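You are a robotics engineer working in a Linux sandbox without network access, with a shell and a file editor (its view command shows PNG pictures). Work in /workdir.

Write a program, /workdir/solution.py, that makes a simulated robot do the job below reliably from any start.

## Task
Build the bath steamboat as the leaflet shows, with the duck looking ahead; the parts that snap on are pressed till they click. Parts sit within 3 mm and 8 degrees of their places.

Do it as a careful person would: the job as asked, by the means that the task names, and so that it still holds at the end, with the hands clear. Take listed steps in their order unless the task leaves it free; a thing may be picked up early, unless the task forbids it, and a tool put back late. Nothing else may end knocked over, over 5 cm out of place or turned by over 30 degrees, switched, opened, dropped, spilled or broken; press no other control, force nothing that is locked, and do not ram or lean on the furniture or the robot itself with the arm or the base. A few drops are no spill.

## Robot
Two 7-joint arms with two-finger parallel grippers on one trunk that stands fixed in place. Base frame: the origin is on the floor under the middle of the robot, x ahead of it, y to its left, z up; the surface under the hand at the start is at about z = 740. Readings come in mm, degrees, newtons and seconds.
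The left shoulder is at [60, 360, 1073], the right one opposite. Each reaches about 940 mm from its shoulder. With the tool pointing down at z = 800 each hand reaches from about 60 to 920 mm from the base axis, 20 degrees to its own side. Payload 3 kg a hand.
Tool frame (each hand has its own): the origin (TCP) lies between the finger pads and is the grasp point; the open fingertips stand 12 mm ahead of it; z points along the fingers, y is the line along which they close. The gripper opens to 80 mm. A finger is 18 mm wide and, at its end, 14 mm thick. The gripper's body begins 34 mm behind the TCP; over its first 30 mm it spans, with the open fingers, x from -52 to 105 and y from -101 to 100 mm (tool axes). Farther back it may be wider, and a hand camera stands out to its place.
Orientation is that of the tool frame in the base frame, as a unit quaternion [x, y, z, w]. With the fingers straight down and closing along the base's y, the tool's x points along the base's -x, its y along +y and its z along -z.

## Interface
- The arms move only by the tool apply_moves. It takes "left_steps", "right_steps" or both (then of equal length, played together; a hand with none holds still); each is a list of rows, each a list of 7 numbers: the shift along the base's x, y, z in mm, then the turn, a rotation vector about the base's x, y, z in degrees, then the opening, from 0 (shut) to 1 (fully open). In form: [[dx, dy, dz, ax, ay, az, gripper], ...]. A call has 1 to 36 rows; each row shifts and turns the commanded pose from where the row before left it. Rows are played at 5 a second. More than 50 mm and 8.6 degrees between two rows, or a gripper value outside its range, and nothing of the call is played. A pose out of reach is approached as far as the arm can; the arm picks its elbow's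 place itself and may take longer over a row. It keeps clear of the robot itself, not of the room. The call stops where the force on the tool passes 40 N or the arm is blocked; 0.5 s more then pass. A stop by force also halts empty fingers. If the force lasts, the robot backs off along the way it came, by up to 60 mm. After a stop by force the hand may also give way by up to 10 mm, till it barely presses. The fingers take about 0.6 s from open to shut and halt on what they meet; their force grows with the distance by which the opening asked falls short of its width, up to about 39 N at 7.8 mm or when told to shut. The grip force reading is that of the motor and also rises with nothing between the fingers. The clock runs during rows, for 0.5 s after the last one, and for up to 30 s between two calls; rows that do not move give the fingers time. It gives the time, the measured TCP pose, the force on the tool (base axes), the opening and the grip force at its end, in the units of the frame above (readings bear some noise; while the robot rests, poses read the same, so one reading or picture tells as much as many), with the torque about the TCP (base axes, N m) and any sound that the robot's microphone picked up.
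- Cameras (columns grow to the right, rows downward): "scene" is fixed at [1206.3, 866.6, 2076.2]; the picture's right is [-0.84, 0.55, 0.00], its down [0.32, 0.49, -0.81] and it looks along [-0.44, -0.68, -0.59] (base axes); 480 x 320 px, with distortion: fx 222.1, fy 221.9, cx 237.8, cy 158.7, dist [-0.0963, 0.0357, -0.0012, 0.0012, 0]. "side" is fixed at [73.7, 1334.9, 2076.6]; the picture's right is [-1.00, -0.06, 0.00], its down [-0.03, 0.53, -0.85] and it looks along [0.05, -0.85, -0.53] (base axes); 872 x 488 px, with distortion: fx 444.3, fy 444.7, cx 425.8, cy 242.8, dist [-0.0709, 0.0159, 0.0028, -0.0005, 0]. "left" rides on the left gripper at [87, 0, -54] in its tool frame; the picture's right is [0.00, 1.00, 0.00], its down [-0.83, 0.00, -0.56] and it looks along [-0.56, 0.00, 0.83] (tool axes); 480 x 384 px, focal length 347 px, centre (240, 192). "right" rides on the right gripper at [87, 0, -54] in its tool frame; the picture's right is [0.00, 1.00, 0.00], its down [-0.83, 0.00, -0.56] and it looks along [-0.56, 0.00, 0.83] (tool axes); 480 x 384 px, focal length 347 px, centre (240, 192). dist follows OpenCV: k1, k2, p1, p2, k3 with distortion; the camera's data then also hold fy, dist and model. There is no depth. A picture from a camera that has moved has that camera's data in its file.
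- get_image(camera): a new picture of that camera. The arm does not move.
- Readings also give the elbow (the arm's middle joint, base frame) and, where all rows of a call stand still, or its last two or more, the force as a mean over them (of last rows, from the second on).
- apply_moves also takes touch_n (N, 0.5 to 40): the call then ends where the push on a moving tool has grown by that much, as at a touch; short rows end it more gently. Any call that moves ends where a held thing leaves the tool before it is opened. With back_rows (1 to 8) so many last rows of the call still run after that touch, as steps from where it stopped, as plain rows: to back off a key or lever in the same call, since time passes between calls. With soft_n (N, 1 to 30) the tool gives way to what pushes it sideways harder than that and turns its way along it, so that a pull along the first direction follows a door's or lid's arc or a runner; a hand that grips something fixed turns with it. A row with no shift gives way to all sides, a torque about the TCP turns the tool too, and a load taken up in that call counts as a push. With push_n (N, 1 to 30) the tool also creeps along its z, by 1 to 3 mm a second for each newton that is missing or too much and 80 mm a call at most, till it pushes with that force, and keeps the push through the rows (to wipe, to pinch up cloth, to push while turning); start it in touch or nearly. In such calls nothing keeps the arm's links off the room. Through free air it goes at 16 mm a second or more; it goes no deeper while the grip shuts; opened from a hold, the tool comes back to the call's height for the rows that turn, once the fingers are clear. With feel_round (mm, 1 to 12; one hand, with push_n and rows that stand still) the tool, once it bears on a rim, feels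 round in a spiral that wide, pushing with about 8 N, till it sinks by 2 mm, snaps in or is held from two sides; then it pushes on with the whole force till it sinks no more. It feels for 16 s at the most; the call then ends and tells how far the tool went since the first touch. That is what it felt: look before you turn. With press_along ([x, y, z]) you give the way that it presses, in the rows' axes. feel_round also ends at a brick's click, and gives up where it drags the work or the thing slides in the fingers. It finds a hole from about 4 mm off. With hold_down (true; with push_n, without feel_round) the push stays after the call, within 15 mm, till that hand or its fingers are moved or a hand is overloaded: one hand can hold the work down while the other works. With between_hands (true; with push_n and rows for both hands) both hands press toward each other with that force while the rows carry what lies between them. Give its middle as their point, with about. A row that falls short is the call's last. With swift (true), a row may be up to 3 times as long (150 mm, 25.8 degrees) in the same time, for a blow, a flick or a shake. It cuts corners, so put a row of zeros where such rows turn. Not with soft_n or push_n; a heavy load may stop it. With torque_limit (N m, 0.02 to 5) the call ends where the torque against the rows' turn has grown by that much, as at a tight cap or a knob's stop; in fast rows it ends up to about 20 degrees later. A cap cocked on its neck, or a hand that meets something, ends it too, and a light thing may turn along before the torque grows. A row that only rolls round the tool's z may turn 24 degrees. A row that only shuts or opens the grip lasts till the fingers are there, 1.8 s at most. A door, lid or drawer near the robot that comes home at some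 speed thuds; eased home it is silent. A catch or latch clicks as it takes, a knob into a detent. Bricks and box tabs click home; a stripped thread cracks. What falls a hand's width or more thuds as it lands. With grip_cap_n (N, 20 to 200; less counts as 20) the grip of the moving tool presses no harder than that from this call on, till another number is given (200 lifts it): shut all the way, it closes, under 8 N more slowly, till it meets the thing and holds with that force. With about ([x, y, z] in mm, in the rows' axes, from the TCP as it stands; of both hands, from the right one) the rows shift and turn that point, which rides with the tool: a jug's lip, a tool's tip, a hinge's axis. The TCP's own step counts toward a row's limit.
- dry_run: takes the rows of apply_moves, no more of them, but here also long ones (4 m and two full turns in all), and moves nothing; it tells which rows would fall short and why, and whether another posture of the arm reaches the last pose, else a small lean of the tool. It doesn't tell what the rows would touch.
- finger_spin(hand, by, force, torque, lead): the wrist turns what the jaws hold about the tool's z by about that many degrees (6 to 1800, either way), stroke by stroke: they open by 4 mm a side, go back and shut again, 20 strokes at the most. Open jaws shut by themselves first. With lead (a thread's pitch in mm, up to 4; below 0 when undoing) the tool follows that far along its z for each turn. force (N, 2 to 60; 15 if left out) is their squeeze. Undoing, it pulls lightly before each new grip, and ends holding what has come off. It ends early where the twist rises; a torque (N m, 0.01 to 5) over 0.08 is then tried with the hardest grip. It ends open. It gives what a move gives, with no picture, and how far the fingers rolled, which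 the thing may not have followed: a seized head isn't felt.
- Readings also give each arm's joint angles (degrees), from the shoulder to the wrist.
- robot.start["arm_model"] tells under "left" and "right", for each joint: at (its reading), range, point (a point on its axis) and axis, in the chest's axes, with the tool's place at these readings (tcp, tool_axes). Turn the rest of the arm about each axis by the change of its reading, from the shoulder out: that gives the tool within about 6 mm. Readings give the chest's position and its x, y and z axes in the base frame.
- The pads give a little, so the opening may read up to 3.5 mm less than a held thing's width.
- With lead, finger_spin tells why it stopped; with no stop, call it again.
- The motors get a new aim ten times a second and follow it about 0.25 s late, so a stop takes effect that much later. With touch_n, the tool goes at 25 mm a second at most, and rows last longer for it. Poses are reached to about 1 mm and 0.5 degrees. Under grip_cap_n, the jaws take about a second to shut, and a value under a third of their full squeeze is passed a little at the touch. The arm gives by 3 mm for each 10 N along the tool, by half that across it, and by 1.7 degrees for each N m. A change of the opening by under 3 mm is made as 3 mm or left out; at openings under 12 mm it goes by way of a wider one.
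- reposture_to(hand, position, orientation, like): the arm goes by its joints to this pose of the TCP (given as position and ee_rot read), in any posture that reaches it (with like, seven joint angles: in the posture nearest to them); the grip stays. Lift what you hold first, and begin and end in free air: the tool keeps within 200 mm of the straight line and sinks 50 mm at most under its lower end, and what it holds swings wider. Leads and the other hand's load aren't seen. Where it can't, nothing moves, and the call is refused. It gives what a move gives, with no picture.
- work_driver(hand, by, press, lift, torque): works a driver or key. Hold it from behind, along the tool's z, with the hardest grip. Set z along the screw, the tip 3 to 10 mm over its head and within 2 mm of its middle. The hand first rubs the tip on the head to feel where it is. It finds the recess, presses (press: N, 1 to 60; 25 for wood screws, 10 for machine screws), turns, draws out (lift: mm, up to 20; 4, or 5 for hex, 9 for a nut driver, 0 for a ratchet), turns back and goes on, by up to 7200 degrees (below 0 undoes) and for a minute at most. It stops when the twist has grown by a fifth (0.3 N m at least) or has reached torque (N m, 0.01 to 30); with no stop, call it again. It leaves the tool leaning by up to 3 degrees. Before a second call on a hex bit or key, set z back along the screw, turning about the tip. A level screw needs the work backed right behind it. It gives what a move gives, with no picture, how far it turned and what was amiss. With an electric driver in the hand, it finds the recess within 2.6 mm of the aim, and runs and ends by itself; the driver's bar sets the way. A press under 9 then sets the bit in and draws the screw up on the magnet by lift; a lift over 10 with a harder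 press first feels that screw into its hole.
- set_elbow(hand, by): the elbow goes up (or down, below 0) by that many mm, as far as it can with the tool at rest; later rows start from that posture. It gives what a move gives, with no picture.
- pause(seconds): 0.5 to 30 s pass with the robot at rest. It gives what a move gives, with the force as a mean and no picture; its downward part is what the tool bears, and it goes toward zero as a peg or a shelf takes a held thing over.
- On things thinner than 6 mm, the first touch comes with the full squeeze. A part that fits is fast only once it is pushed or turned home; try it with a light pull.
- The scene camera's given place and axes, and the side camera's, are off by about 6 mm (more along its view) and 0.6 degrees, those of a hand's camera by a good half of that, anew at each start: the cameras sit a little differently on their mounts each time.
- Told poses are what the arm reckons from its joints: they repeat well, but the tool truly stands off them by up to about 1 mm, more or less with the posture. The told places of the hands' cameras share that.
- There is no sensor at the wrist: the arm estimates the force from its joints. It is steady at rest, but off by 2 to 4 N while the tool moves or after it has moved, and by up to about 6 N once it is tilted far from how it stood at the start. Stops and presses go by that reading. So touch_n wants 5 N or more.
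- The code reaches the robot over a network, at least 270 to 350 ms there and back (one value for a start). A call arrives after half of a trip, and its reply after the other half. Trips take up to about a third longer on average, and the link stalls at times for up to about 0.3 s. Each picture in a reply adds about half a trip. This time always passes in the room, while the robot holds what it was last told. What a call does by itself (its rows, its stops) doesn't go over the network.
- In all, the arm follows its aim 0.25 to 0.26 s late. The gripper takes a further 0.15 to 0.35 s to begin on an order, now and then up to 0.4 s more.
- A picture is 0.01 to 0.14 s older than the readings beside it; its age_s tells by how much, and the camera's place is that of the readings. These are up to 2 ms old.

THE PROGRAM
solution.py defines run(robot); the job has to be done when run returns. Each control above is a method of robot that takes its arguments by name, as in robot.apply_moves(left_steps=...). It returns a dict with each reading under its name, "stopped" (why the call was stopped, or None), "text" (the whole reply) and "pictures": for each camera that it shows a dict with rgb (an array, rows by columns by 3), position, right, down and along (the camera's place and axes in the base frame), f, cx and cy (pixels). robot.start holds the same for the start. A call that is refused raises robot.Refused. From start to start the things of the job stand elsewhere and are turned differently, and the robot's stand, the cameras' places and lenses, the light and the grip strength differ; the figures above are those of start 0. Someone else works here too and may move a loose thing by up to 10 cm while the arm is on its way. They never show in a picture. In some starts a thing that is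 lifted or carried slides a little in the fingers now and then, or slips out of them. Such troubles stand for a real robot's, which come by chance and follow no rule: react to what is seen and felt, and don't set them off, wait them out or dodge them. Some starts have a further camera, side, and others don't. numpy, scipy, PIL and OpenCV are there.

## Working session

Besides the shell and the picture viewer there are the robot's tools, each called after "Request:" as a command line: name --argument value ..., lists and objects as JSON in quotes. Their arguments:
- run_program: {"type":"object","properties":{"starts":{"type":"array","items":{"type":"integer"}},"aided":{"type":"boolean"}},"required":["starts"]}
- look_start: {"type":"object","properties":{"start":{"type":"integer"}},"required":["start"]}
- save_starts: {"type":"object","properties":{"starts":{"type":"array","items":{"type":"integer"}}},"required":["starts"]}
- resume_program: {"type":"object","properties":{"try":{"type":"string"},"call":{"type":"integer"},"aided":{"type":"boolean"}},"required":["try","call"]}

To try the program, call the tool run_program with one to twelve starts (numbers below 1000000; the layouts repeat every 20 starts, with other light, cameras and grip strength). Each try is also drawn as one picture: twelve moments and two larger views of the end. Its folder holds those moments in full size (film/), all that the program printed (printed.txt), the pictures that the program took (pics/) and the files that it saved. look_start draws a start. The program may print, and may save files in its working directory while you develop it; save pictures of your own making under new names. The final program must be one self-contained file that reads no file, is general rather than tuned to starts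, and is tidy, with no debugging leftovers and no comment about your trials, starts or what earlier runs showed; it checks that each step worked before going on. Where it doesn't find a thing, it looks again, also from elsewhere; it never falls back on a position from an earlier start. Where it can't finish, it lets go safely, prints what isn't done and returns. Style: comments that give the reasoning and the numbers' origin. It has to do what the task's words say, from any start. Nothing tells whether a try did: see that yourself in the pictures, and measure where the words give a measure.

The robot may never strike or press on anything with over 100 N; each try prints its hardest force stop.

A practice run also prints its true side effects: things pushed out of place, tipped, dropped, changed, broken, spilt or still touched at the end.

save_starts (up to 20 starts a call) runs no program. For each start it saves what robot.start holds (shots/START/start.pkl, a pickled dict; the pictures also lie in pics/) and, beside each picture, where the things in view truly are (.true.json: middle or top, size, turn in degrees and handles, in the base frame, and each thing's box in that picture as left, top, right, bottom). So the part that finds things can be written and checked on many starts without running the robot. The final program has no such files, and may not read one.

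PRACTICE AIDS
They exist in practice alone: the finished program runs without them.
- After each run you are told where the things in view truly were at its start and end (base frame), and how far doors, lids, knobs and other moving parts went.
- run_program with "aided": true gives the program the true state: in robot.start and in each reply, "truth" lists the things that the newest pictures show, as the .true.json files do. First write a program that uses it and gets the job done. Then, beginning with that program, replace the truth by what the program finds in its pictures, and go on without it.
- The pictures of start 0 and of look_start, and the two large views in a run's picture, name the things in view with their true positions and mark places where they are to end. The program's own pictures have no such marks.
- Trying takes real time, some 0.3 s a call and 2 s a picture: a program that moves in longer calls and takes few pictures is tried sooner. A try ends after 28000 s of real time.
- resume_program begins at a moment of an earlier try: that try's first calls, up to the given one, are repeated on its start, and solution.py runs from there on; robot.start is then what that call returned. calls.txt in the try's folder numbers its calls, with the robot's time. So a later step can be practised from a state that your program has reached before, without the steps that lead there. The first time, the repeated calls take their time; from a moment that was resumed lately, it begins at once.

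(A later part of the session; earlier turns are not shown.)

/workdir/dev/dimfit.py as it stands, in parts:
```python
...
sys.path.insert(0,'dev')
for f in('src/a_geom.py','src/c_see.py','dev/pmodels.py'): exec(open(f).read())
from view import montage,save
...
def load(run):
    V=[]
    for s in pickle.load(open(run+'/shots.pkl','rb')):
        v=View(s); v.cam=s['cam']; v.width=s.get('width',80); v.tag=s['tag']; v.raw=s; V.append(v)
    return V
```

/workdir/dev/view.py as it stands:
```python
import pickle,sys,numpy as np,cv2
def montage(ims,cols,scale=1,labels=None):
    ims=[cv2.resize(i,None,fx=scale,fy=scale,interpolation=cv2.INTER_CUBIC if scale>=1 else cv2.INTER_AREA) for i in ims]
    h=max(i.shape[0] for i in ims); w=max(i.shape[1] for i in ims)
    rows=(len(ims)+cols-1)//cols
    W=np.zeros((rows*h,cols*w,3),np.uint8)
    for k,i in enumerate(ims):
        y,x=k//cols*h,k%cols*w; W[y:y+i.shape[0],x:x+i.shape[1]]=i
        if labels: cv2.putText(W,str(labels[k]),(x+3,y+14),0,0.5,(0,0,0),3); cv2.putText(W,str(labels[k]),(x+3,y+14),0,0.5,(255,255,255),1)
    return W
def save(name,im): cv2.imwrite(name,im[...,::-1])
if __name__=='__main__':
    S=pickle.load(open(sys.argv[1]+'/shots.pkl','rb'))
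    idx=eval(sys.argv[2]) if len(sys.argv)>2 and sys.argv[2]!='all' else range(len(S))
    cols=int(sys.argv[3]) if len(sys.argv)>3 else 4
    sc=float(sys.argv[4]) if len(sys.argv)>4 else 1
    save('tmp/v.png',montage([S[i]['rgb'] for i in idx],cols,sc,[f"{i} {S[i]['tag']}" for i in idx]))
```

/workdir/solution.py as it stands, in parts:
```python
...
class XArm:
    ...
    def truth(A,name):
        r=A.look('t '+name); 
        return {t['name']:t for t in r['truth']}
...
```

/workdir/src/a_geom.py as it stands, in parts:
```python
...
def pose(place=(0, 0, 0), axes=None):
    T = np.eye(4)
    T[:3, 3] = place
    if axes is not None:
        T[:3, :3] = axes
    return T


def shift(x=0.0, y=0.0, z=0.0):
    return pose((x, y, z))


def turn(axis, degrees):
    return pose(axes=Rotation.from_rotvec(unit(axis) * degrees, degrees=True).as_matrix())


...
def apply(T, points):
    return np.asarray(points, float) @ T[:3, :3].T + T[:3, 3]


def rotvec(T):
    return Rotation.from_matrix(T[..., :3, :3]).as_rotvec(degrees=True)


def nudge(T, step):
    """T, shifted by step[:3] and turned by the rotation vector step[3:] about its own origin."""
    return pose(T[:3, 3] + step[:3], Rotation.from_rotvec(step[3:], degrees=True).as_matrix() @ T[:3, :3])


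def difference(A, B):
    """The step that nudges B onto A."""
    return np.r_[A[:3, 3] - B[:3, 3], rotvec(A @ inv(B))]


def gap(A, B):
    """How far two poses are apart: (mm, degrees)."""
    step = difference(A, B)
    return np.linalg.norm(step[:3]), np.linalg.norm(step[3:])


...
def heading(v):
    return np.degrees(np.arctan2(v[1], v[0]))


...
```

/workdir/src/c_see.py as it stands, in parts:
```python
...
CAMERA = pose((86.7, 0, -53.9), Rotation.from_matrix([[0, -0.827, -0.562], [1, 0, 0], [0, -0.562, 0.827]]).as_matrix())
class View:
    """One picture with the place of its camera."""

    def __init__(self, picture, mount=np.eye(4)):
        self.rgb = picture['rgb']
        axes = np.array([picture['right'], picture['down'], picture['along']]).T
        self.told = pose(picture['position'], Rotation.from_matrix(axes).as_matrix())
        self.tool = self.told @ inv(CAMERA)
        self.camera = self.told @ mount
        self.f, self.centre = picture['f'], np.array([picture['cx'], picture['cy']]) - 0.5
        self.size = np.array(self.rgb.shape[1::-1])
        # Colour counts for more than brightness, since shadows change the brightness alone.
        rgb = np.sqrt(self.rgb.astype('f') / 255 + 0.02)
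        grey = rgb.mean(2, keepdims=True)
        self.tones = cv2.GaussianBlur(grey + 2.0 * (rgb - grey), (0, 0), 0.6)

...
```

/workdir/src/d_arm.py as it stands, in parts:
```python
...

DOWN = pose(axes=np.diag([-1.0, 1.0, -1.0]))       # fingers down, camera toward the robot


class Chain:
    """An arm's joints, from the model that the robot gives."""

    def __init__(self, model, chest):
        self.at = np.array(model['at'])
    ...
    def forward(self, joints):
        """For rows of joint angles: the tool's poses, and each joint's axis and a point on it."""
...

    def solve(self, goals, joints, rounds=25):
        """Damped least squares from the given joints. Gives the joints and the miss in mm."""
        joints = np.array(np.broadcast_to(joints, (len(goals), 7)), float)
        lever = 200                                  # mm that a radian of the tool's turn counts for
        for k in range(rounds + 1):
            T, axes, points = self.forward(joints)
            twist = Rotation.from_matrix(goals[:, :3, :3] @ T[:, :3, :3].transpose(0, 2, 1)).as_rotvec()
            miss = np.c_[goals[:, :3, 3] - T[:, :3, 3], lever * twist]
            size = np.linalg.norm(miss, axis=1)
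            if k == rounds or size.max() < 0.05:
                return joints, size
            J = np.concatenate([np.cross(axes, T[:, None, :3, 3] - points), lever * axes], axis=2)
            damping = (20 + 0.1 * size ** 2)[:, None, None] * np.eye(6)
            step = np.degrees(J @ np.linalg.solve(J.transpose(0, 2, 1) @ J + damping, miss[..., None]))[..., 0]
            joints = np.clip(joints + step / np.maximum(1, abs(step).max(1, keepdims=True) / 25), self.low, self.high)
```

View /workdir/tmp/v.png

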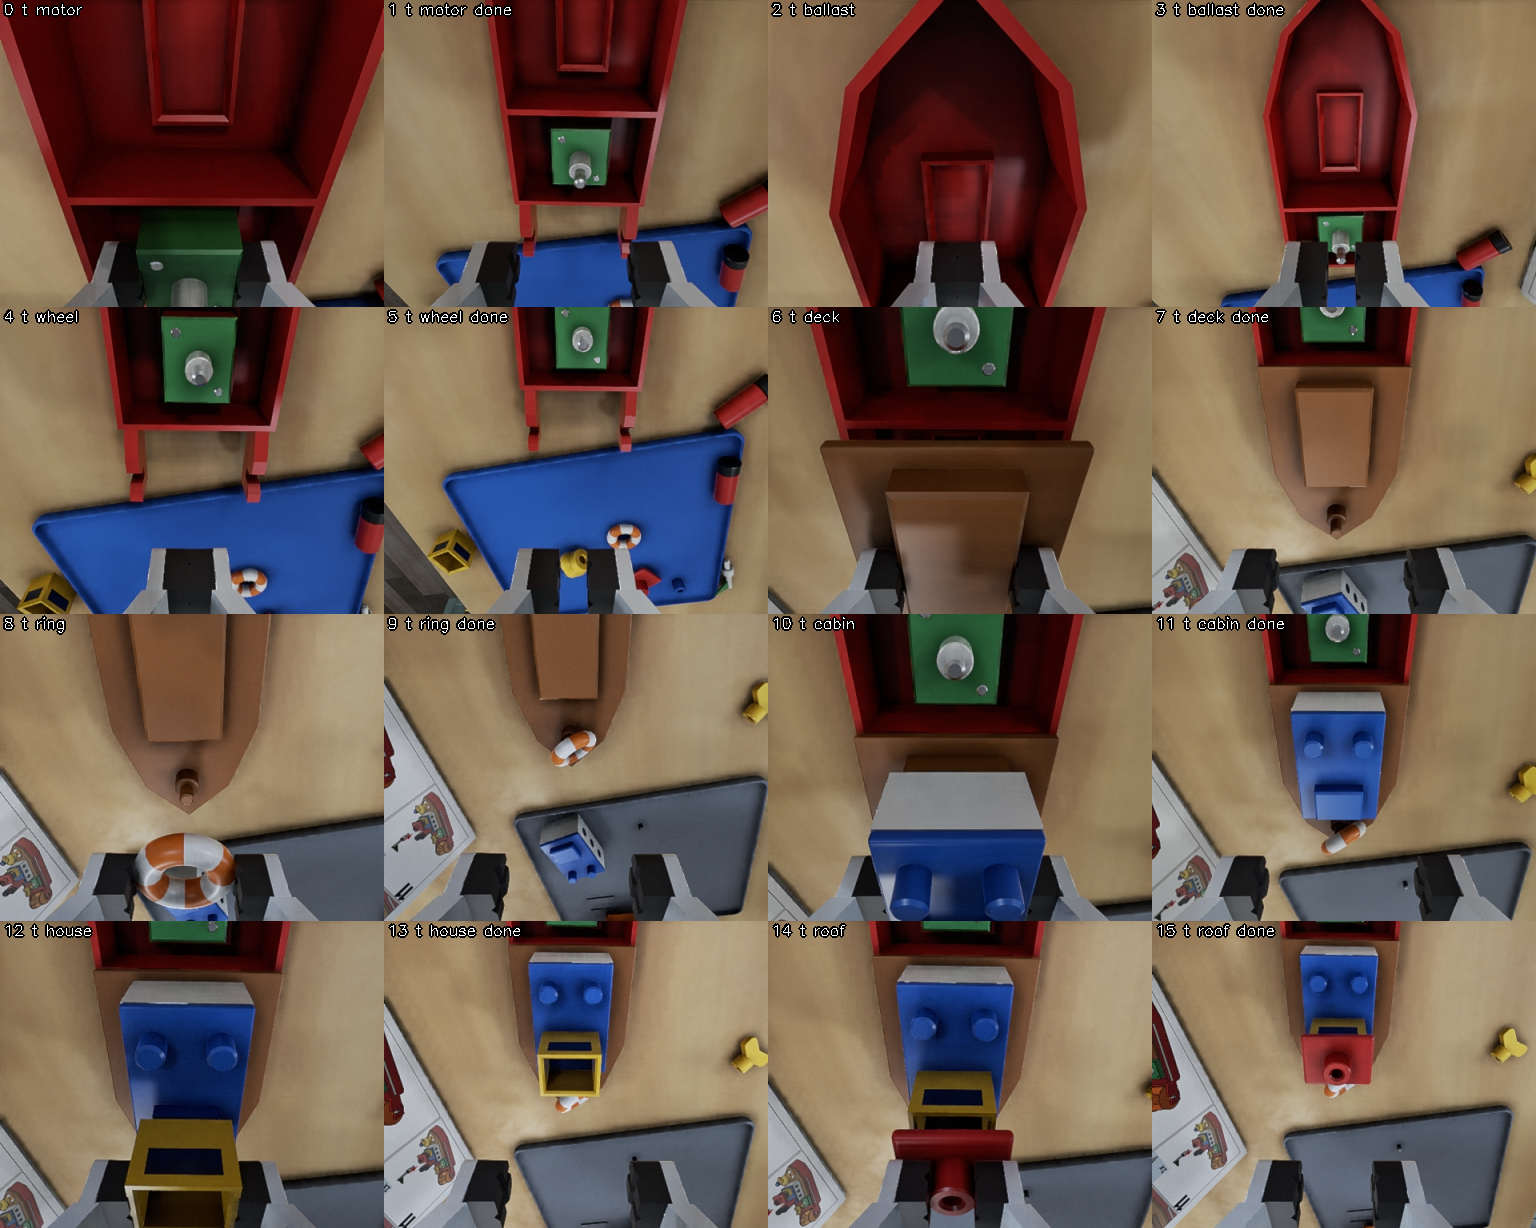

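```bash
cd /workdir && grep -h "STOP" runs/007_start0/printed.txt | sort | uniq | cut -c1-420 | head -4; grep -n "heard" runs/007_start0/printed.txt; awk '/===== house/{f=1} f' runs/007_start0/printed.txt | grep "^  d" | cut -c1-100 | head -14; grep -h "STOP\|stopped" runs/00[3-6]*/printed.txt | cut -c1-400 | sort | uniq | head -5
python - <<'EOF'
import json,glob
import numpy as np
for s in range(20):
    th={}
    for f in glob.glob(f'shots/{s}/pics/*.true.json'):
        for t in json.load(open(f))['things']: th[(t['name'],tuple(t['centre']))]=t
    g=lambda n:[t for t in th.values() if t['name']==n]
    h=g('boat hull')[0]; 
    print(s,'hull',h['centre'],h['yaw'],h['foot_top_z'],'trays',[(t['centre'][:2],t['yaw']) for t in g('boat tray')+g('boat fittings tray')],'leaf',[(t['centre'][:2],t['yaw']) for t in g('steamboat leaflet')],'wheel',[(t['centre'],t['yaw']) for t in g('paddle wheel')])
EOF
```

```text
   STOP stopped in row 1 (left hand): the force on the tool passed its limit at 40 N (the readings are from after the stop); the commanded pose is now the measured one
   STOP stopped in row 5 (right hand): the force on the tool changed by as much as was asked; the commanded pose now lies on the row's line, as far along as the tool got
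   STOP stopped in row 6 (left hand): the force on the tool changed by as much as was asked; the commanded pose now lies on the row's line, as far along as the tool got
   STOP stopped in row 6 (right hand): the force on the tool changed by as much as was asked; the commanded pose now lies on the row's line, as far along as the tool got
243:   NOTE heard snap
245:  d [ 1.72 -1.3   1.   -0.02 -0.16 -0.12] F [-1.3, 1.3, 19.5] {'heard': 'snap'}
392:   NOTE heard snap
394:  d [ 0.76 -0.67  0.7  -0.05  0.1  -0.09] F [-3.8, 2.5, 19.8] {'heard': 'snap'}
541:   NOTE heard snap
543:  d [ 0.75  0.58  2.3  -0.25 -0.06 -0.32] F [-0.8, -2.7, 17.9] {'heard': 'snap'}
558:   NOTE heard snap, pop
563:   NOTE heard snap
  d [ 0.21  0.01  6.   -0.03  0.12  0.19] F [3.1, -1.2, 1.8] {}
  d [-0.19 -0.09  4.7  -0.03  0.12  0.19] F [2.1, -0.4, 2.1] {}
  d [-0.09 -0.09  3.7  -0.03  0.12  0.19] F [2.1, -0.1, 2.4] {}
  d [ 0.01 -0.29  2.8  -0.03  0.12  0.19] F [1.7, 0.1, 2.7] {}
  d [ 0.21 -0.19  2.5  -0.05 -0.04  0.19] F [1.5, 0.5, 4.0] {}
  d [ 0.21 -0.19  2.4  -0.05 -0.04  0.19] F [1.3, 0.3, 5.6] {}
  d [ 0.31 -0.09  2.4  -0.05 -0.04  0.19] F [0.9, 0.3, 7.0] {}
  d [ 0.61  0.51  2.2  -0.05 -0.04  0.19] F [0.6, -0.2, 8.5] {}
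  d [ 0.51  0.31  2.2   0.02 -0.13  0.19] F [1.1, 0.8, 9.5] {}
  d [ 0.81  0.61  2.1  -0.05 -0.04  0.19] F [-1.1, -0.8, 11.6] {}
  d [ 0.81  0.51  2.1   0.02 -0.13  0.19] F [-0.5, 0.3, 12.7] {}
  d [ 0.81  0.51  2.1   0.02 -0.13  0.19] F [-0.5, -0.1, 14.4] {}
  d [ 0.91  0.61  2.    0.02 -0.13  0.19] F [-1.5, -0.5, 15.9] {}
  d [ 1.01  0.71  2.    0.02 -0.13  0.19] F [-2.2, -1.1, 17.4] {}
STOP stopped in row 4 (right hand): the force on the tool passed its limit at 41 N (the readings are from after the stop) (hand on the other arm); the commanded pose is now the measured one
STOP stopped in row 8 (right hand): the force on the tool passed its limit at 54 N (the readings are from after the stop) (hand on the other arm); the commanded pose is now the measured one
dict_keys(['stopped', 'text', 'taken', 'truth', 'pictures'])
dict_keys(['stopped', 'text', 'time', 'left_position', 'left_ee_rot', 'left_wrist_force', 'left_ft_torque', 'left_grip_width', 'left_grip_force', 'left_joint angles', 'left_elbow', 'right_position', 'right_ee_rot', 'right_wrist_force', 'right_ft_torque', 'right_grip_width', 'right_grip_force', 'right_joint angles', 'right_elbow', "left joints allow a turn about the tool's z of", 'chest position', 
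0 hull [740.0, -13.0, 760.0] 79.0 [740.0, 780.0] trays [([715.0, -285.0], -90.0), ([715.0, 305.0], -90.0)] leaf [] wheel [([780.0, 374.0, 770.0], -90.0)]
1 hull [689.0, -70.0, 760.0] -4.0 [740.0, 780.0] trays [([715.0, -285.0], -90.0), ([709.0, 312.0], -92.0)] leaf [] wheel [([776.0, 380.0, 770.0], -92.0)]
2 hull [711.0, 51.0, 760.0] 10.0 [740.0, 780.0] trays [([715.0, -285.0], -90.0), ([715.0, 305.0], -90.0)] leaf [] wheel [([780.0, 374.0, 770.0], -90.0)]
3 hull [769.0, -2.0, 760.0] -98.0 [740.0, 780.0] trays [([715.0, -285.0], -90.0), ([715.0, 305.0], -90.0)] leaf [] wheel [([780.0, 374.0, 770.0], -90.0)]
4 hull [759.0, -64.0, 760.0] 33.0 [740.0, 780.0] trays [([765.0, -385.0], -90.0), ([765.0, 205.0], -90.0)] leaf [] wheel [([830.0, 274.0, 770.0], -90.0)]
5 hull [703.0, -91.0, 760.0] -72.0 [740.0, 780.0] trays [([706.0, -384.0], -94.0), ([708.0, 202.0], -90.0)] leaf [] wheel [([774.0, 271.0, 770.0], -90.0)]
6 hull [696.0, -4.0, 760.0] -125.0 [740.0, 780.0] trays [([715.0, -285.0], -90.0), ([716.0, 305.0], -90.0)] leaf [] wheel [([780.0, 374.0, 770.0], -90.0)]
7 hull [704.0, 136.0, 760.0] 29.0 [740.0, 780.0] trays [([715.0, -185.0], -90.0), ([714.0, 400.0], -93.0)] leaf [] wheel [([782.0, 466.0, 770.0], -93.0)]
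8 hull [718.0, -60.0, 760.0] -27.0 [740.0, 780.0] trays [([715.0, -335.0], -90.0), ([715.0, 255.0], -90.0)] leaf [] wheel [([780.0, 324.0, 770.0], -90.0)]
9 hull [712.0, -83.0, 760.0] -158.0 [740.0, 780.0] trays [([715.0, -385.0], -90.0), ([716.0, 210.0], -88.0)] leaf [] wheel [([778.0, 281.0, 770.0], -88.0)]
10 hull [748.0, -30.0, 760.0] 156.0 [740.0, 780.0] trays [([765.0, -285.0], -90.0), ([765.0, 305.0], -90.0)] leaf [] wheel [([830.0, 374.0, 770.0], -90.0)]
11 hull [714.0, -119.0, 760.0] -171.0 [740.0, 780.0] trays [([715.0, 255.0], -90.0)] leaf [([1007.0, 70.0], -92.0)] wheel [([780.0, 324.0, 770.0], -90.0)]
12 hull [734.0, 28.0, 760.0] 32.0 [740.0, 780.0] trays [([702.0, -237.0], -91.0), ([719.0, 355.0], -90.0)] leaf [] wheel [([784.0, 424.0, 770.0], -90.0)]
13 hull [736.0, 6.0, 760.0] 155.0 [740.0, 780.0] trays [([715.0, -285.0], -90.0), ([716.0, 300.0], -87.0)] leaf [] wheel [([778.0, 372.0, 770.0], -87.0)]
14 hull [686.0, -35.0, 760.0] 150.0 [740.0, 780.0] trays [([715.0, -335.0], -90.0), ([715.0, 255.0], -90.0)] leaf [] wheel [([780.0, 324.0, 770.0], -90.0)]
15 hull [685.0, 55.0, 760.0] 112.0 [740.0, 780.0] trays [([715.0, -235.0], -90.0), ([715.0, 355.0], -90.0)] leaf [] wheel [([780.0, 425.0, 770.0], -90.0)]
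16 hull [706.0, -70.0, 760.0] -178.0 [740.0, 780.0] trays [([715.0, -385.0], -90.0), ([715.0, 205.0], -90.0)] leaf [] wheel [([780.0, 274.0, 770.0], -90.0)]
17 hull [734.0, -40.0, 760.0] -8.0 [740.0, 780.0] trays [([715.0, -335.0], -90.0), ([715.0, 255.0], -90.0)] leaf [] wheel [([780.0, 324.0, 770.0], -90.0)]
18 hull [687.0, 17.0, 760.0] -60.0 [740.0, 780.0] trays [([715.0, -277.0], -93.0), ([715.0, 305.0], -90.0)] leaf [] wheel [([780.0, 374.0, 770.0], -90.0)]
19 hull [691.0, -86.0, 760.0] 135.0 [740.0, 780.0] trays [([715.0, -385.0], -90.0), ([716.0, 210.0], -95.0)] leaf [] wheel [([787.0, 273.0, 770.0], -95.0)]
```

```bash
cd /workdir
python - <<'EOF'
s=open('src/d_arm.py').read()
s=s[:s.index('    def solve(self')]
s=s.replace("DOWN = pose(axes=np.diag([-1.0, 1.0, -1.0]))       # fingers down, camera toward the robot\n",
'''DOWN = pose(axes=np.diag([-1.0, 1.0, -1.0]))       # fingers down, camera toward the robot
WIDEST = 80.0                                      # the gripper's full opening


class Trouble(Exception):
    """A step has not worked out; whoever catches this looks again and tries anew."""
''')
s+='''    def solve(self, goals, rounds=25):
        """Joint angles with the elbow up for each of the goals, and the miss (mm) that is left.

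        Damped least squares. The last joint turns freely here; room() tells if it is in range."""
        joints = np.tile([0.0, 30, 0, 100, 0, 50, 0], (len(goals), 1))
        joints[:, 0] = self.axes[0, 2] * heading((goals[:, :3, 3] - self.shoulder).T)
        T, axes, _ = self.forward(joints)
        joints[:, 6] = np.degrees(np.arctan2((np.cross(T[:, :3, 1], goals[:, :3, 1]) * axes[:, 6]).sum(1),
                                             (T[:, :3, 1] * goals[:, :3, 1]).sum(1)))
        lever = 200                                  # mm that a radian of the tool's turn counts for
        for _ in range(rounds):
            T, axes, points = self.forward(joints)
            twist = np.radians(rotvec(goals[:, :3, :3] @ T[:, :3, :3].transpose(0, 2, 1)))
            miss = np.c_[goals[:, :3, 3] - T[:, :3, 3], lever * twist]
            size = np.linalg.norm(miss, axis=1)
            if size.max() < 0.1:
                break
            J = np.concatenate([np.cross(axes, T[:, None, :3, 3] - points), lever * axes], axis=2)
            damping = (20 + 0.1 * size ** 2)[:, None, None] * np.eye(6)
            step = np.degrees(J @ np.linalg.solve(J.transpose(0, 2, 1) @ J + damping, miss[..., None]))[..., 0]
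            joints += step / np.maximum(1, abs(step).max(1, keepdims=True) / 25)
            joints[:, :6] = np.clip(joints[:, :6], self.low[:6], self.high[:6])
        middle = (self.low[6] + self.high[6]) / 2
        joints[:, 6] = (joints[:, 6] - middle + 180) % 360 - 180 + middle
        return joints, size

    def room(self, joints):
        """Degrees that the tightest joint has left to its limit."""
        return np.minimum(joints - self.low, self.high - joints).min(-1)


class Arm:
    """One arm with its gripper and camera."""

    def __init__(self, robot, side):
        self.robot, self.side, self.reading = robot, side, robot.start
        chest = pose(robot.start['chest position'], np.transpose(robot.start['chest axes']))
        self.chain = Chain(robot.start['arm_model'][side], chest)
        self.opening = float(self.read('grip_width'))
        self.heard = []
        self.mount = np.eye(4)                       # the camera's true pose in its told frame
        # The tool's told place and the camera's disagree by about a millimetre. All that is
        # seen is in the camera's terms, so the tool's readings are brought into these.
        self.offsets = []

    def read(self, name):
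        return np.array(self.reading[f'{self.side}_{name}'], float)

    @property
    def offset(self):
        return np.median(self.offsets[-5:], axis=0) if self.offsets else np.zeros(3)

    @property
    def tool(self):
        return pose(self.read('position') + self.offset, Rotation.from_quat(self.read('ee_rot')).as_matrix())

    def look(self):
        view = View(self.robot.get_image(camera=self.side)['pictures'][self.side], self, self.read('grip_width'))
        self.offsets.append(view.tool[:3, 3] - self.read('position'))
        return view

    def _note(self, reply):
        self.reading = reply
        self.heard += str(reply.get('heard', '')).replace(',', ' ').split()
        return reply['stopped']

    def play(self, way, rest=0, **options):
        """Goes through the poses, one a row, and stands for `rest` rows. Gives why it stopped, if so."""
        way = [self.tool, *way]
        steps = [difference(b, a) for a, b in zip(way, way[1:])] + [np.zeros(6)] * rest
        rows = [[*map(float, step), self.opening / WIDEST] for step in steps]
        for first in range(0, len(rows), 36):
            stopped = self._note(self.robot.apply_moves(**{self.side + '_steps': rows[first:first + 36]}, **options))
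            if stopped:
                return stopped
        return None

    def go(self, goal, step=30, **options):
        """In a straight line, by `step` mm a row."""
        return self.play(line(self.tool, goal, step), **options)

    def settle(self, goal, within=0.6):
        """Closes in on a goal nearby. The joints stick by about 0.5 mm, so this is tried thrice at most."""
        for _ in range(3):
            distance, angle = gap(self.tool, goal)
            if distance < within and angle < within:
                return
            stopped = self.go(goal, step=15, rest=1)
            if stopped:
                raise Trouble(stopped)
        if max(gap(self.tool, goal)) > 2.5:
            raise Trouble('the arm falls short of its goal')

    def set_opening(self, width):
        self.opening = float(np.clip(width, 0, WIDEST))
        return self.play([], rest=1)

    def reposture(self, goal, joints):
        self._note(self.robot.reposture_to(hand=self.side, position=(goal[:3, 3] - self.offset).tolist(),
                                           orientation=Rotation.from_matrix(goal[:3, :3]).as_quat().tolist(),
                                           like=joints.tolist()))

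    def way_to(self, goal, joints):
        """A straight way to the goal, on which the hand turns as it would if the joints went
        straight to theirs. The shortest turn could wind the wrist into its limit."""
        start, now = self.tool, self.read('joint angles')
        part = np.linspace(0, 1, 2 + int(max(gap(start, goal)[0] / 15, abs(joints - now).max() / 4)))
        way = self.chain.forward(now + part[:, None] * (joints - now))[0]
        early, late = difference(start, way[0]), difference(goal, way[-1])
        return np.array([nudge(T, (1 - t) * early + t * late) for T, t in zip(way, part)], float), part


def line(start, goal, step):
    """Poses from start (left out) to goal, `step` mm or 8 degrees apart at most (a row may turn 8.6)."""
    distance, angle = gap(start, goal)
    count = int(max(distance / step, angle / 8)) + 1
    return [nudge(start, difference(goal, start) * (k + 1) / count) for k in range(count)]


def paced(way, step=40):
    """Thins out a close-set way (its start is left out) to rows of `step` mm or 8 degrees."""
    way = [way[0]] + [T for a, b in zip(way, way[1:]) for T in line(a, b, step / 8)]
    rows, last = [], way[0]
    for T, following in zip(way[1:], way[2:]):
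        distance, angle = gap(last, following)
        if distance > step or angle > 8.3:
            rows.append(last := T)
    return rows + [way[-1]]
'''
s=s.replace('''        return np.array([nudge(T, (1 - t) * early + t * late) for T, t in zip(way, part)], float), part
''','''        way = np.array([nudge(T, (1 - t) * early + t * late) for T, t in zip(way, part)])
        way[:, :3, 3] = start[:3, 3] + part[:, None] * (goal[:3, 3] - start[:3, 3])
        return way
''')
open('src/d_arm.py','w').write(s)
s=open('src/c_see.py').read()
s=s.replace('''    def __init__(self, picture, mount=np.eye(4)):
        self.rgb = picture['rgb']
''','''    def __init__(self, picture, arm=None, opening=80):
        self.rgb, self.arm, self.opening = picture['rgb'], arm, opening
''').replace("self.camera = self.told @ mount","self.camera = self.told @ (arm.mount if arm else np.eye(4))")
open('src/c_see.py','w').write(s)
EOF
cat > dev/e6.py <<'EOF'
import pickle
np.set_printoptions(precision=1,suppress=True,linewidth=200)
def aim(t,yaw,pitch,d):
    R=turn(Z,yaw)@turn(Y,-pitch)@DOWN; return shift(*(np.array(t)-apply(R@CAMERA,[0,0,d])))@R
def run(robot):
    shots=[]; A={s:Arm(robot,s) for s in('left','right')}; log=open('log.txt','w'); truth={}
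    def fly(a,T):
        q,e=a.chain.solve(T[None]); way=a.way_to(T,q[0]); way[1:-1,2,3]=np.maximum(way[1:-1,2,3],880)
        st=a.play(paced(list(way)),rest=1); print(a.side,T[:3,3],e,q[0].round(),a.read('joint angles').round(),np.array(gap(a.tool,T)),a.reading['time'],file=log)
        if st: print(st)
    def look(a,tag):
        r=robot.get_image(camera=a.side); shots.append(dict(r['pictures'][a.side],tag=tag,cam=a.side,T=a.tool,width=80,truth=r['truth']))
        for t in r['truth']: truth[t['name'],tuple(t['centre'])]=t
    def park(a): fly(a,shift(420,540*(1 if a.side=='left' else -1),1020)@DOWN)
    def best(a,c,d,tilts):
        C=np.array([aim(c,y,p,d) for y,p in tilts]); q,e=a.chain.solve(C); return C[np.argmin(e+np.maximum(0,20-a.chain.room(q))+np.arange(len(C))*.01)]
    for a in A.values(): a.opening=80; park(a)
    for s,sg in(('left',1),('right',-1)):
        a=A[s]
        for x,y in((610,450),(830,450),(830,130),(610,130)):
            fly(a,aim((x,sg*y,740),180,-34,350)); look(a,'survey')
        things=list(truth.values()); h=[t for t in things if t['name']=='boat hull'][0]['centre']
        az=heading(np.array(h)-a.chain.shoulder)
        for yaw,p,d in((az+90*sg,0,260),(az,0,260),(az-80*sg,0,260)):
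            fly(a,best(a,h,d,[(yaw,p),(yaw,p+15),(yaw,p-15),(az,p+15)])); look(a,'hull')
        for t in things:
            if t['name'] in(('wing winder','ballast bar') if sg>0 else ('flag mast','duck captain')):
                c=t['centre']; az=heading(np.array(c)-a.chain.shoulder)
                fly(a,best(a,c,165,[(az,0),(az,15),(az,30)])); look(a,t['name'])
                if t['name']!='ballast bar': fly(a,best(a,c,185,[(az+160,-30),(az+180,-34),(az-160,-30),(az+180,-50),(az,30)])); look(a,t['name'])
        park(a)
    pickle.dump(shots,open('shots.pkl','wb'))
EOF
cat src/a_geom.py src/c_see.py src/d_arm.py dev/e6.py > solution.py
python - <<'EOF'
import pickle
exec(open('solution.py').read())
class R: start=pickle.load(open('shots/0/start.pkl','rb'))
for s,sg in(('left',1),('right',-1)):
    a=Arm(R,s); print(a.chain.low,a.chain.high,a.chain.shoulder)
    for x,y in((610,450),(830,450),(830,130),(610,130)):
        T=aim((x,sg*y,740),180,-34,350); q,e=a.chain.solve(T[None]); print(T[:3,3],T[:3,2],(T@CAMERA)[:3,2],q,e,len(paced(list(a.way_to(T,q[0])))))
EOF
```

```text
[-164.  -99. -164.    6. -164.  -33. -209.] [164.  99. 164. 174. 164. 179. 119.] [  59.9  360.  1073. ]
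[569.5 450.  996.8] [ 0.6 -0.  -0.8] [-0.  0. -1.] [[  2.1  -5.7  -6.6 149.6  41.5   2.9 134.5]] [0.] 30
[789.5 450.  996.8] [ 0.6 -0.  -0.8] [-0.  0. -1.] [[ -12.    25.6    5.6  107.6    7.9   13.3 -194.8]] [0.1] 27
[789.5 130.  996.8] [ 0.6 -0.  -0.8] [-0.  0. -1.] [[  27.    30.8  -10.8   98.5  -15.8   19.5 -147.3]] [0.1] 28
[569.5 130.  996.8] [ 0.6 -0.  -0.8] [-0.  0. -1.] [[  31.     0.3   -9.4  138.8  -53.8   14.7 -108.9]] [0.] 32
[-164.  -99. -164.    6. -164.  -33. -209.] [164.  99. 164. 174. 164. 179. 119.] [  59.9 -360.  1073. ]
[ 569.5 -450.   996.8] [ 0.6 -0.  -0.8] [-0.  0. -1.] [[  2.1  -5.7  -6.6 149.6  41.5   2.9 134.5]] [0.] 30
[ 789.5 -450.   996.8] [ 0.6 -0.  -0.8] [-0.  0. -1.] [[ -12.    25.6    5.6  107.5    7.9   13.3 -194.8]] [0.1] 27
[ 789.5 -130.   996.8] [ 0.6 -0.  -0.8] [-0.  0. -1.] [[  27.    30.8  -10.8   98.5  -15.7   19.5 -147.3]] [0.1] 41
[ 569.5 -130.   996.8] [ 0.6 -0.  -0.8] [-0.  0. -1.] [[  31.     0.3   -9.4  138.7  -53.8   14.7 -109. ]] [0.] 31
```

```bash
cd /workdir && python - <<'EOF'
import pickle
exec(open('solution.py').read())
class R: start=pickle.load(open('shots/0/start.pkl','rb'))
for s,sg in(('left',1),('right',-1)):
    a=Arm(R,s)
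    for x,y in((720,500),(720,290),(720,80)):
        T=aim((x,sg*y,740),90*sg,-34,360); q,e=a.chain.solve(T[None]); print(T[:3,3],T[:3,2],q,e,len(paced(list(a.way_to(T,q[0])))))
EOF
sed -i 's/for x,y in((610,450),(830,450),(830,130),(610,130)):/for x,y in((720,500),(720,290),(720,80)):/; s/aim((x,sg\*y,740),180,-34,350)/aim((x,sg*y,740),90*sg,-34,360)/' dev/e6.py; cat src/a_geom.py src/c_see.py src/d_arm.py dev/e6.py > solution.py
```

```text
[ 720.   540.5 1006.8] [-0.  -0.6 -0.8] [[-31.3  36.7  10.5  77.1  25.2  81.5  60.8]] [0.1] 13
[ 720.   330.5 1006.8] [-0.  -0.6 -0.8] [[-16.3  25.7  12.5  96.   31.5  65.6  70.2]] [0.] 14
[ 720.   120.5 1006.8] [-0.  -0.6 -0.8] [[ 1.2 27.9 14.5 94.8 33.  54.2 84.9]] [0.] 13
[ 720.  -540.5 1006.8] [-0.   0.6 -0.8] [[-31.3  36.7  10.5  77.   25.3  81.4  60.8]] [0.1] 13
[ 720.  -330.5 1006.8] [-0.   0.6 -0.8] [[-16.3  25.7  12.5  96.   31.5  65.6  70.2]] [0.] 15
[ 720.  -120.5 1006.8] [-0.   0.6 -0.8] [[ 1.2 27.9 14.5 94.8 33.  54.2 84.9]] [0.] 12
```

Request:
run_program --starts '[4]' --aided true

```text
start 4: the program ran to its end; ended at 105 s after 43 calls; force stops 0; side effects: none; picture: runs/008_start4/film.png
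truly, at the start (base frame, mm): boat hull middle [759.0, -64.0, 760.0], turned 33.0 degrees; ballast bar middle [760.0, 270.0, 752.0], turned -90.0 degrees; clockwork motor middle [760.0, 185.0, 767.0], turned -90.0 degrees; paddle wheel middle [830.0, 274.0, 770.0], turned -90.0 degrees; flag mast middle [910.0, -483.0, 747.0], turned -113.0 degrees; life ring middle [678.0, -369.0, 749.0], turned -73.0 degrees; wing winder middle [760.0, 120.0, 758.0], turned -90.0 degrees; boat deck middle [687.0, 202.0, 759.0], turned -90.0 degrees; boat cabin middle [850.0, 128.0, 764.0], turned -156.0 degrees; smokestack middle [842.0, -379.0, 753.0], turned -25.0 degrees; smokestack middle [941.0, -376.0, 749.0], turned 23.0 degrees; wheelhouse middle [765.0, -315.0, 758.0], turned -90.0 degrees; wheelhouse roof middle [667.0, -488.0, 756.0], turned 39.0 degrees; duck captain middle [777.0, -545.0, 752.0], turned -125.0 degrees; boat fittings tray middle [765.0, 205.0, 746.0], turned -90.0 degrees; boat tray middle [765.0, -385.0, 749.0], turned -90.0 degrees
truly, at the end (base frame, mm): boat hull middle [759.0, -64.0, 760.0], turned 33.0 degrees; ballast bar middle [760.0, 270.0, 752.0], turned -90.0 degrees; clockwork motor middle [760.0, 185.0, 767.0], turned -90.0 degrees; paddle wheel middle [830.0, 274.0, 770.0], turned -90.0 degrees; flag mast middle [910.0, -483.0, 747.0], turned -113.0 degrees; life ring middle [678.0, -369.0, 749.0], turned -73.0 degrees; wing winder middle [760.0, 120.0, 758.0], turned -90.0 degrees; boat deck middle [687.0, 202.0, 759.0], turned -90.0 degrees; boat cabin middle [850.0, 128.0, 764.0], turned -156.0 degrees; smokestack middle [842.0, -379.0, 753.0], turned -25.0 degrees; smokestack middle [941.0, -376.0, 749.0], turned 23.0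 degrees; wheelhouse middle [765.0, -315.0, 758.0], turned -90.0 degrees; wheelhouse roof middle [667.0, -488.0, 756.0], turned 39.0 degrees; duck captain middle [777.0, -545.0, 752.0], turned -125.0 degrees
```

```bash
cd /workdir && cat runs/008_start4/log.txt | cut -c1-150; python dev/view.py runs/008_start4 all 4 0.95
```

```text
left [ 420.  540. 1020.] [0.] [-27. -22.   0. 149.   0.  52. -27.] [ -9. -23. -17. 149.  -8.  53. -20.] [0.6 0.3] 3.3
right [ 420. -540. 1020.] [0.] [-27. -22.  -0. 149.  -0.  52. -27.] [-12. -22. -15. 149.  -7.  53. -21.] [0.6 0.1] 6.0
left [ 720.   540.5 1006.8] [0.1] [-31.  37.  11.  77.  25.  81.  61.] [-16.  37. -12.  76.  37.  86.  56.] [1.4 0.2] 9.8
left [ 720.   330.5 1006.8] [0.] [-16.  26.  13.  96.  32.  66.  70.] [-1. 26. -6. 95. 39. 69. 66.] [1.  0.2] 12.6
left [ 720.   120.5 1006.8] [0.] [ 1. 28. 14. 95. 33. 54. 85.] [13. 27.  1. 94. 40. 57. 81.] [1.  0.2] 15.4
left [674.2 -12.6 900.3] [0.1] [ 31.  35.   0. 100.  -0.  31.   0.] [25. 35.  7. 99. -7. 32.  4.] [0.7 0.4] 21.2
left [708.2 -33.2 921.1] [0.] [31. 48. -0. 69.  0. 64. -0.] [27. 48.  7. 69. -6. 63.  3.] [0.6 0.3] 23.2
left [794.9  28.4 900.3] [0.1] [ 19.  69.   6.  34.  10.  77. -93.] [ 12.  70.  24.  35.  -8.  77. -88.] [1.3 0.4] 27.3
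left [754.  270.8 834.6] [0.] [ 7. 43. -0. 90.  0. 46.  0.] [ 8. 43. -1. 90.  0. 46.  0.] [0.4 0.5] 31.8
left [754.3 122.  840.6] [0.] [19. 49. -0. 79.  0. 52.  0.] [17. 49.  3. 79. -3. 52.  1.] [0.9 0.4] 34.6
left [721.1 133.3 849.8] [0.] [  19.   38.   -0.  115.   -0.   -6. -180.] [   4.   39.    9.  107.  -66.    0. -124.] [1.9 0.1] 40.8
left [ 420.  540. 1020.] [0.] [-27. -22.   0. 149.   0.  52. -27.] [ -2. -24. -25. 149. -12.  53. -17.] [1.  0.3] 47.8
right [ 720.  -540.5 1006.8] [0.1] [-31.  37.  11.  77.  25.  81.  61.] [-17.  37. -10.  76.  36.  86.  56.] [0.2 0.3] 51.4
right [ 720.  -330.5 1006.8] [0.] [-16.  26.  13.  96.  32.  66.  70.] [-2. 25. -4. 96. 39. 68. 66.] [0.7 0.3] 54.2
right [ 720.  -120.5 1006.8] [0.] [ 1. 28. 14. 95. 33. 54. 85.] [11. 27.  2. 94. 39. 57. 82.] [0.9 0.4] 57.0
right [735.8  -9.3 921.1] [0.] [27. 49. -0. 67. -0. 64. 94.] [31. 49. -5. 67.  5. 64. 92.] [0.5 0.3] 59.6
right [704.3 -87.2 921.1] [0.] [23. 35. -0. 90. -0. 55.  0.] [16. 36.  9. 90. -7. 55.  4.] [1.1 0.3] 63.6
right [ 772.3 -121.9  921.1] [0.] [ 18.  46.  -0.  72.  -0.  62. -84.] [  5.  48.  21.  70. -17.  65. -76.] [1.  0.5] 67.6
right [ 883.1 -479.1  825.2] [0.] [-8. 65. -0. 56. -0. 44.  0.] [-7. 66. -2. 55.  2. 44. -1.] [0.8 0.2] 72.6
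right [ 879.5 -466.6  841.5] [0.] [   1.   58.  -10.   74.  -10.   22. -146.] [ -16.   58.   12.   72.  -42.   27. -130.] [1.2 0.5] 82.7
right [ 771.2 -543.5  834.6] [0.] [-14.  50.  -0.  79.  -0.  52.   0.] [-12.  50.  -4.  79.   4.  52.  -2.] [0.9 0.4] 90.9
right [ 748.5 -525.4  846.5] [0.] [   2.   40.  -18.  109.  -15.    5. -139.] [ -19.   39.    2.  105.  -54.   12. -112.] [1.2 0.3] 99.5
right [ 420. -540. 1020.] [0.] [-27. -22.  -0. 149.  -0.  52. -27.] [-19. -22.  -8. 150.  -3.  52. -24.] [1.3 0.5] 104.9
```

View /workdir/tmp/v.png

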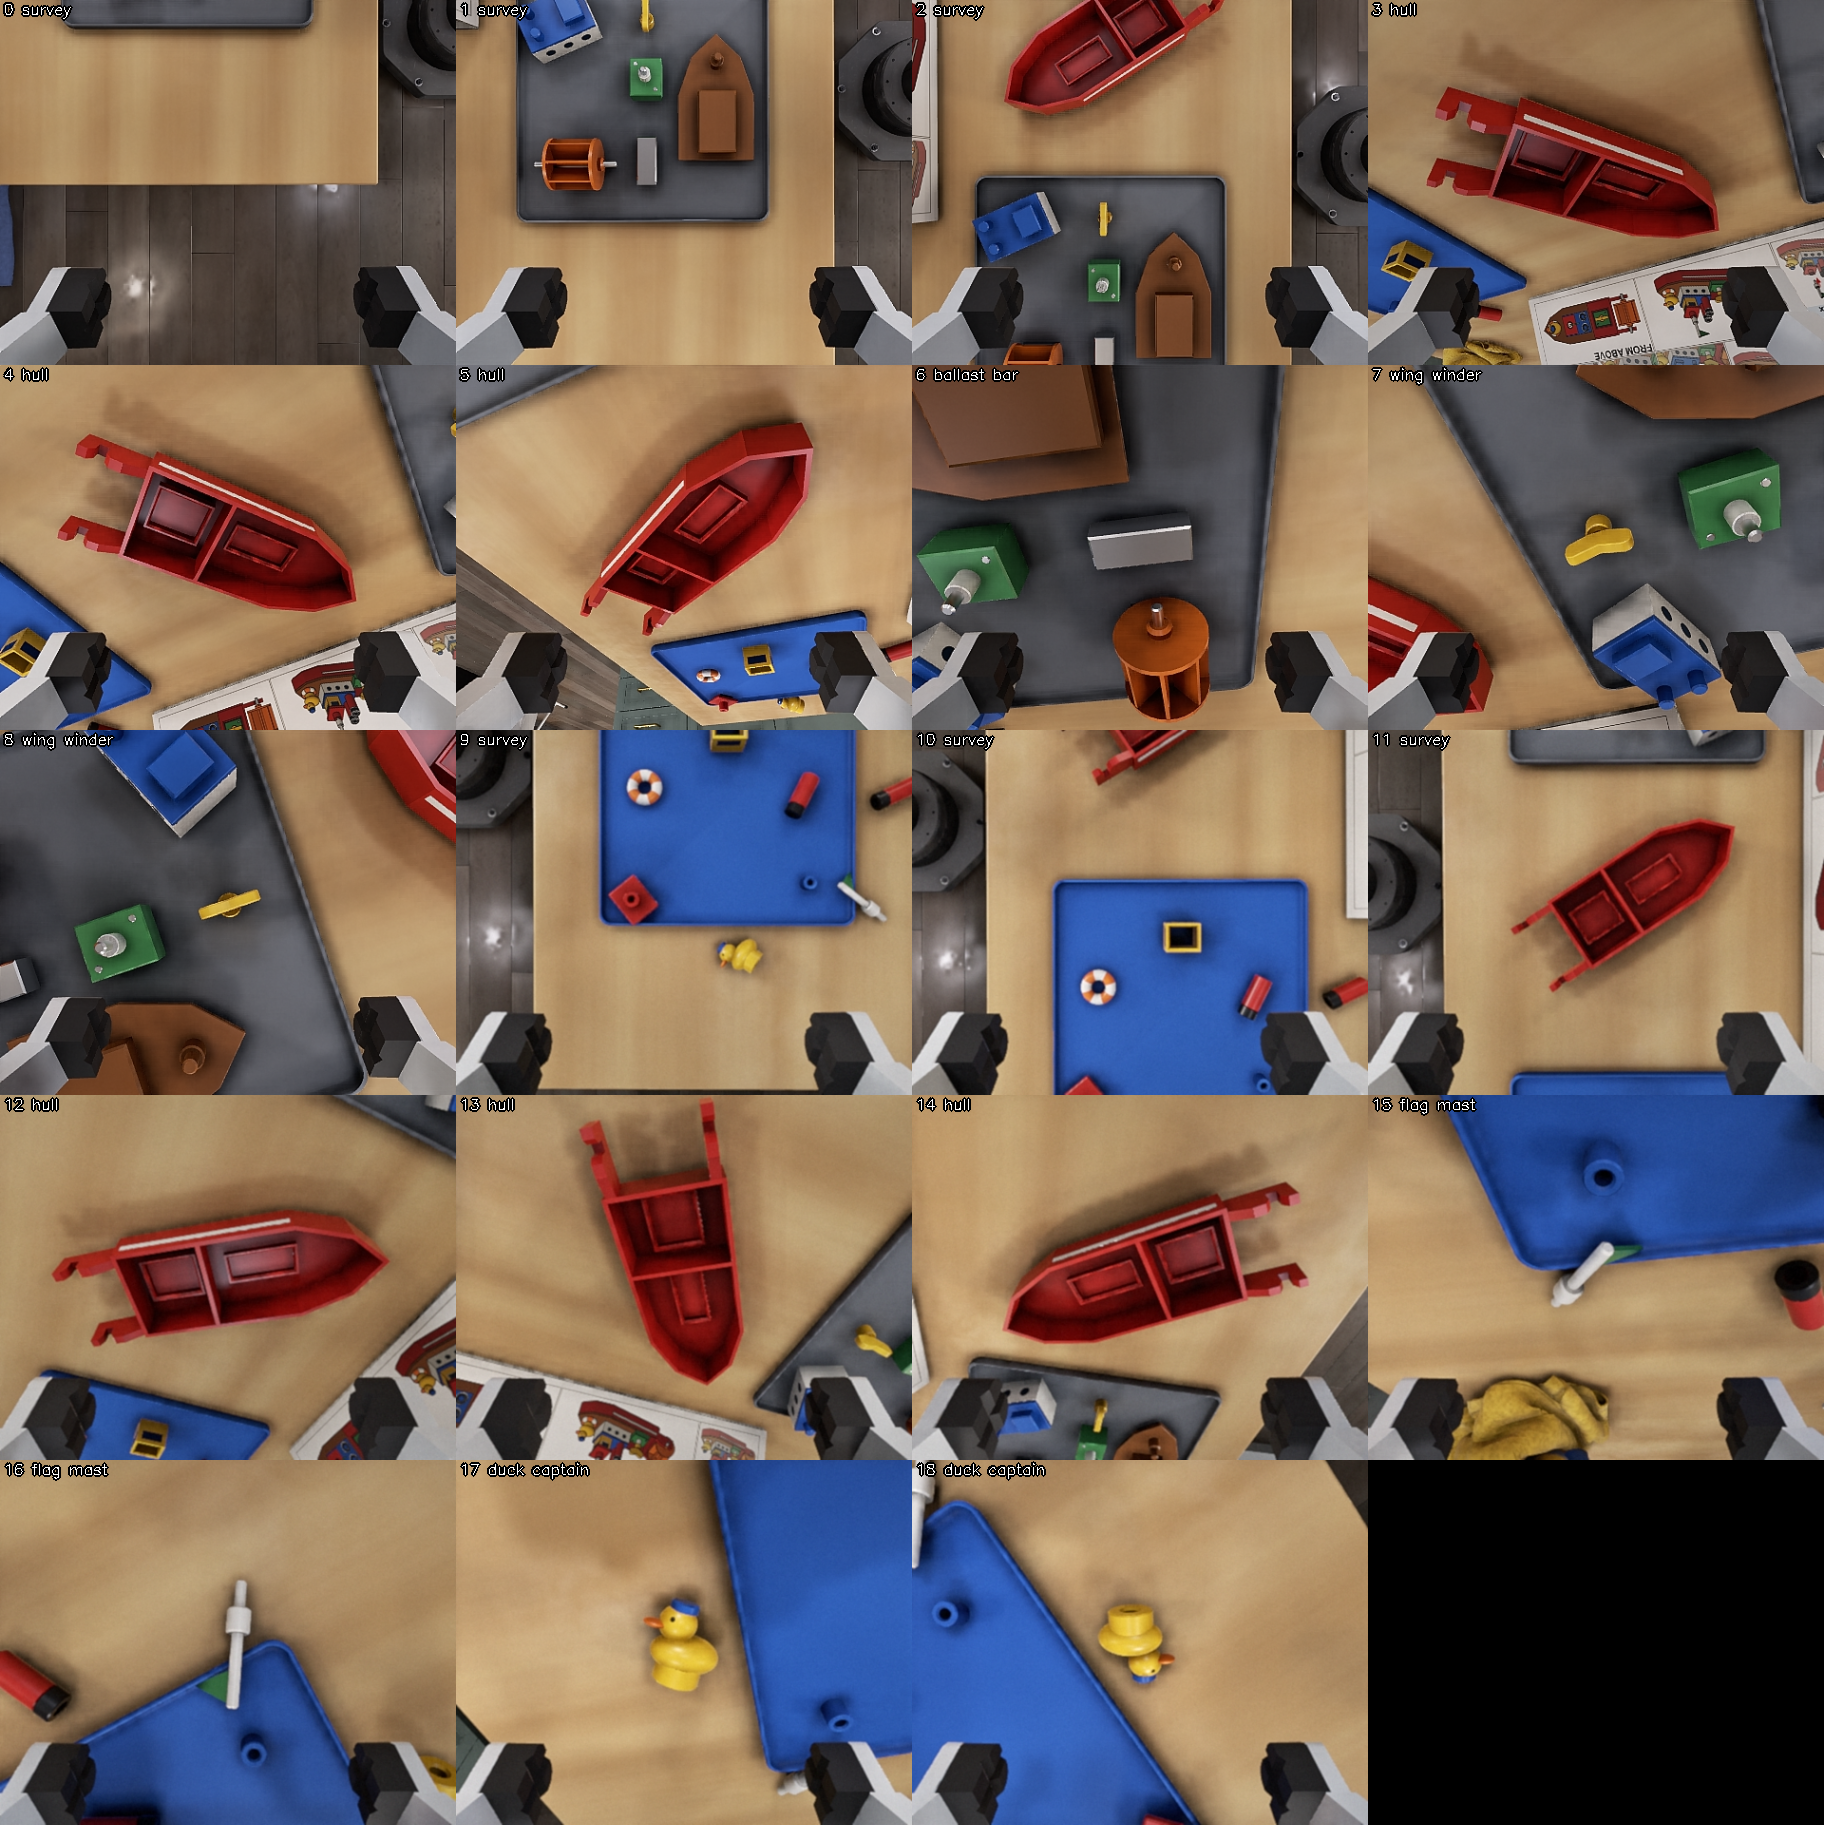

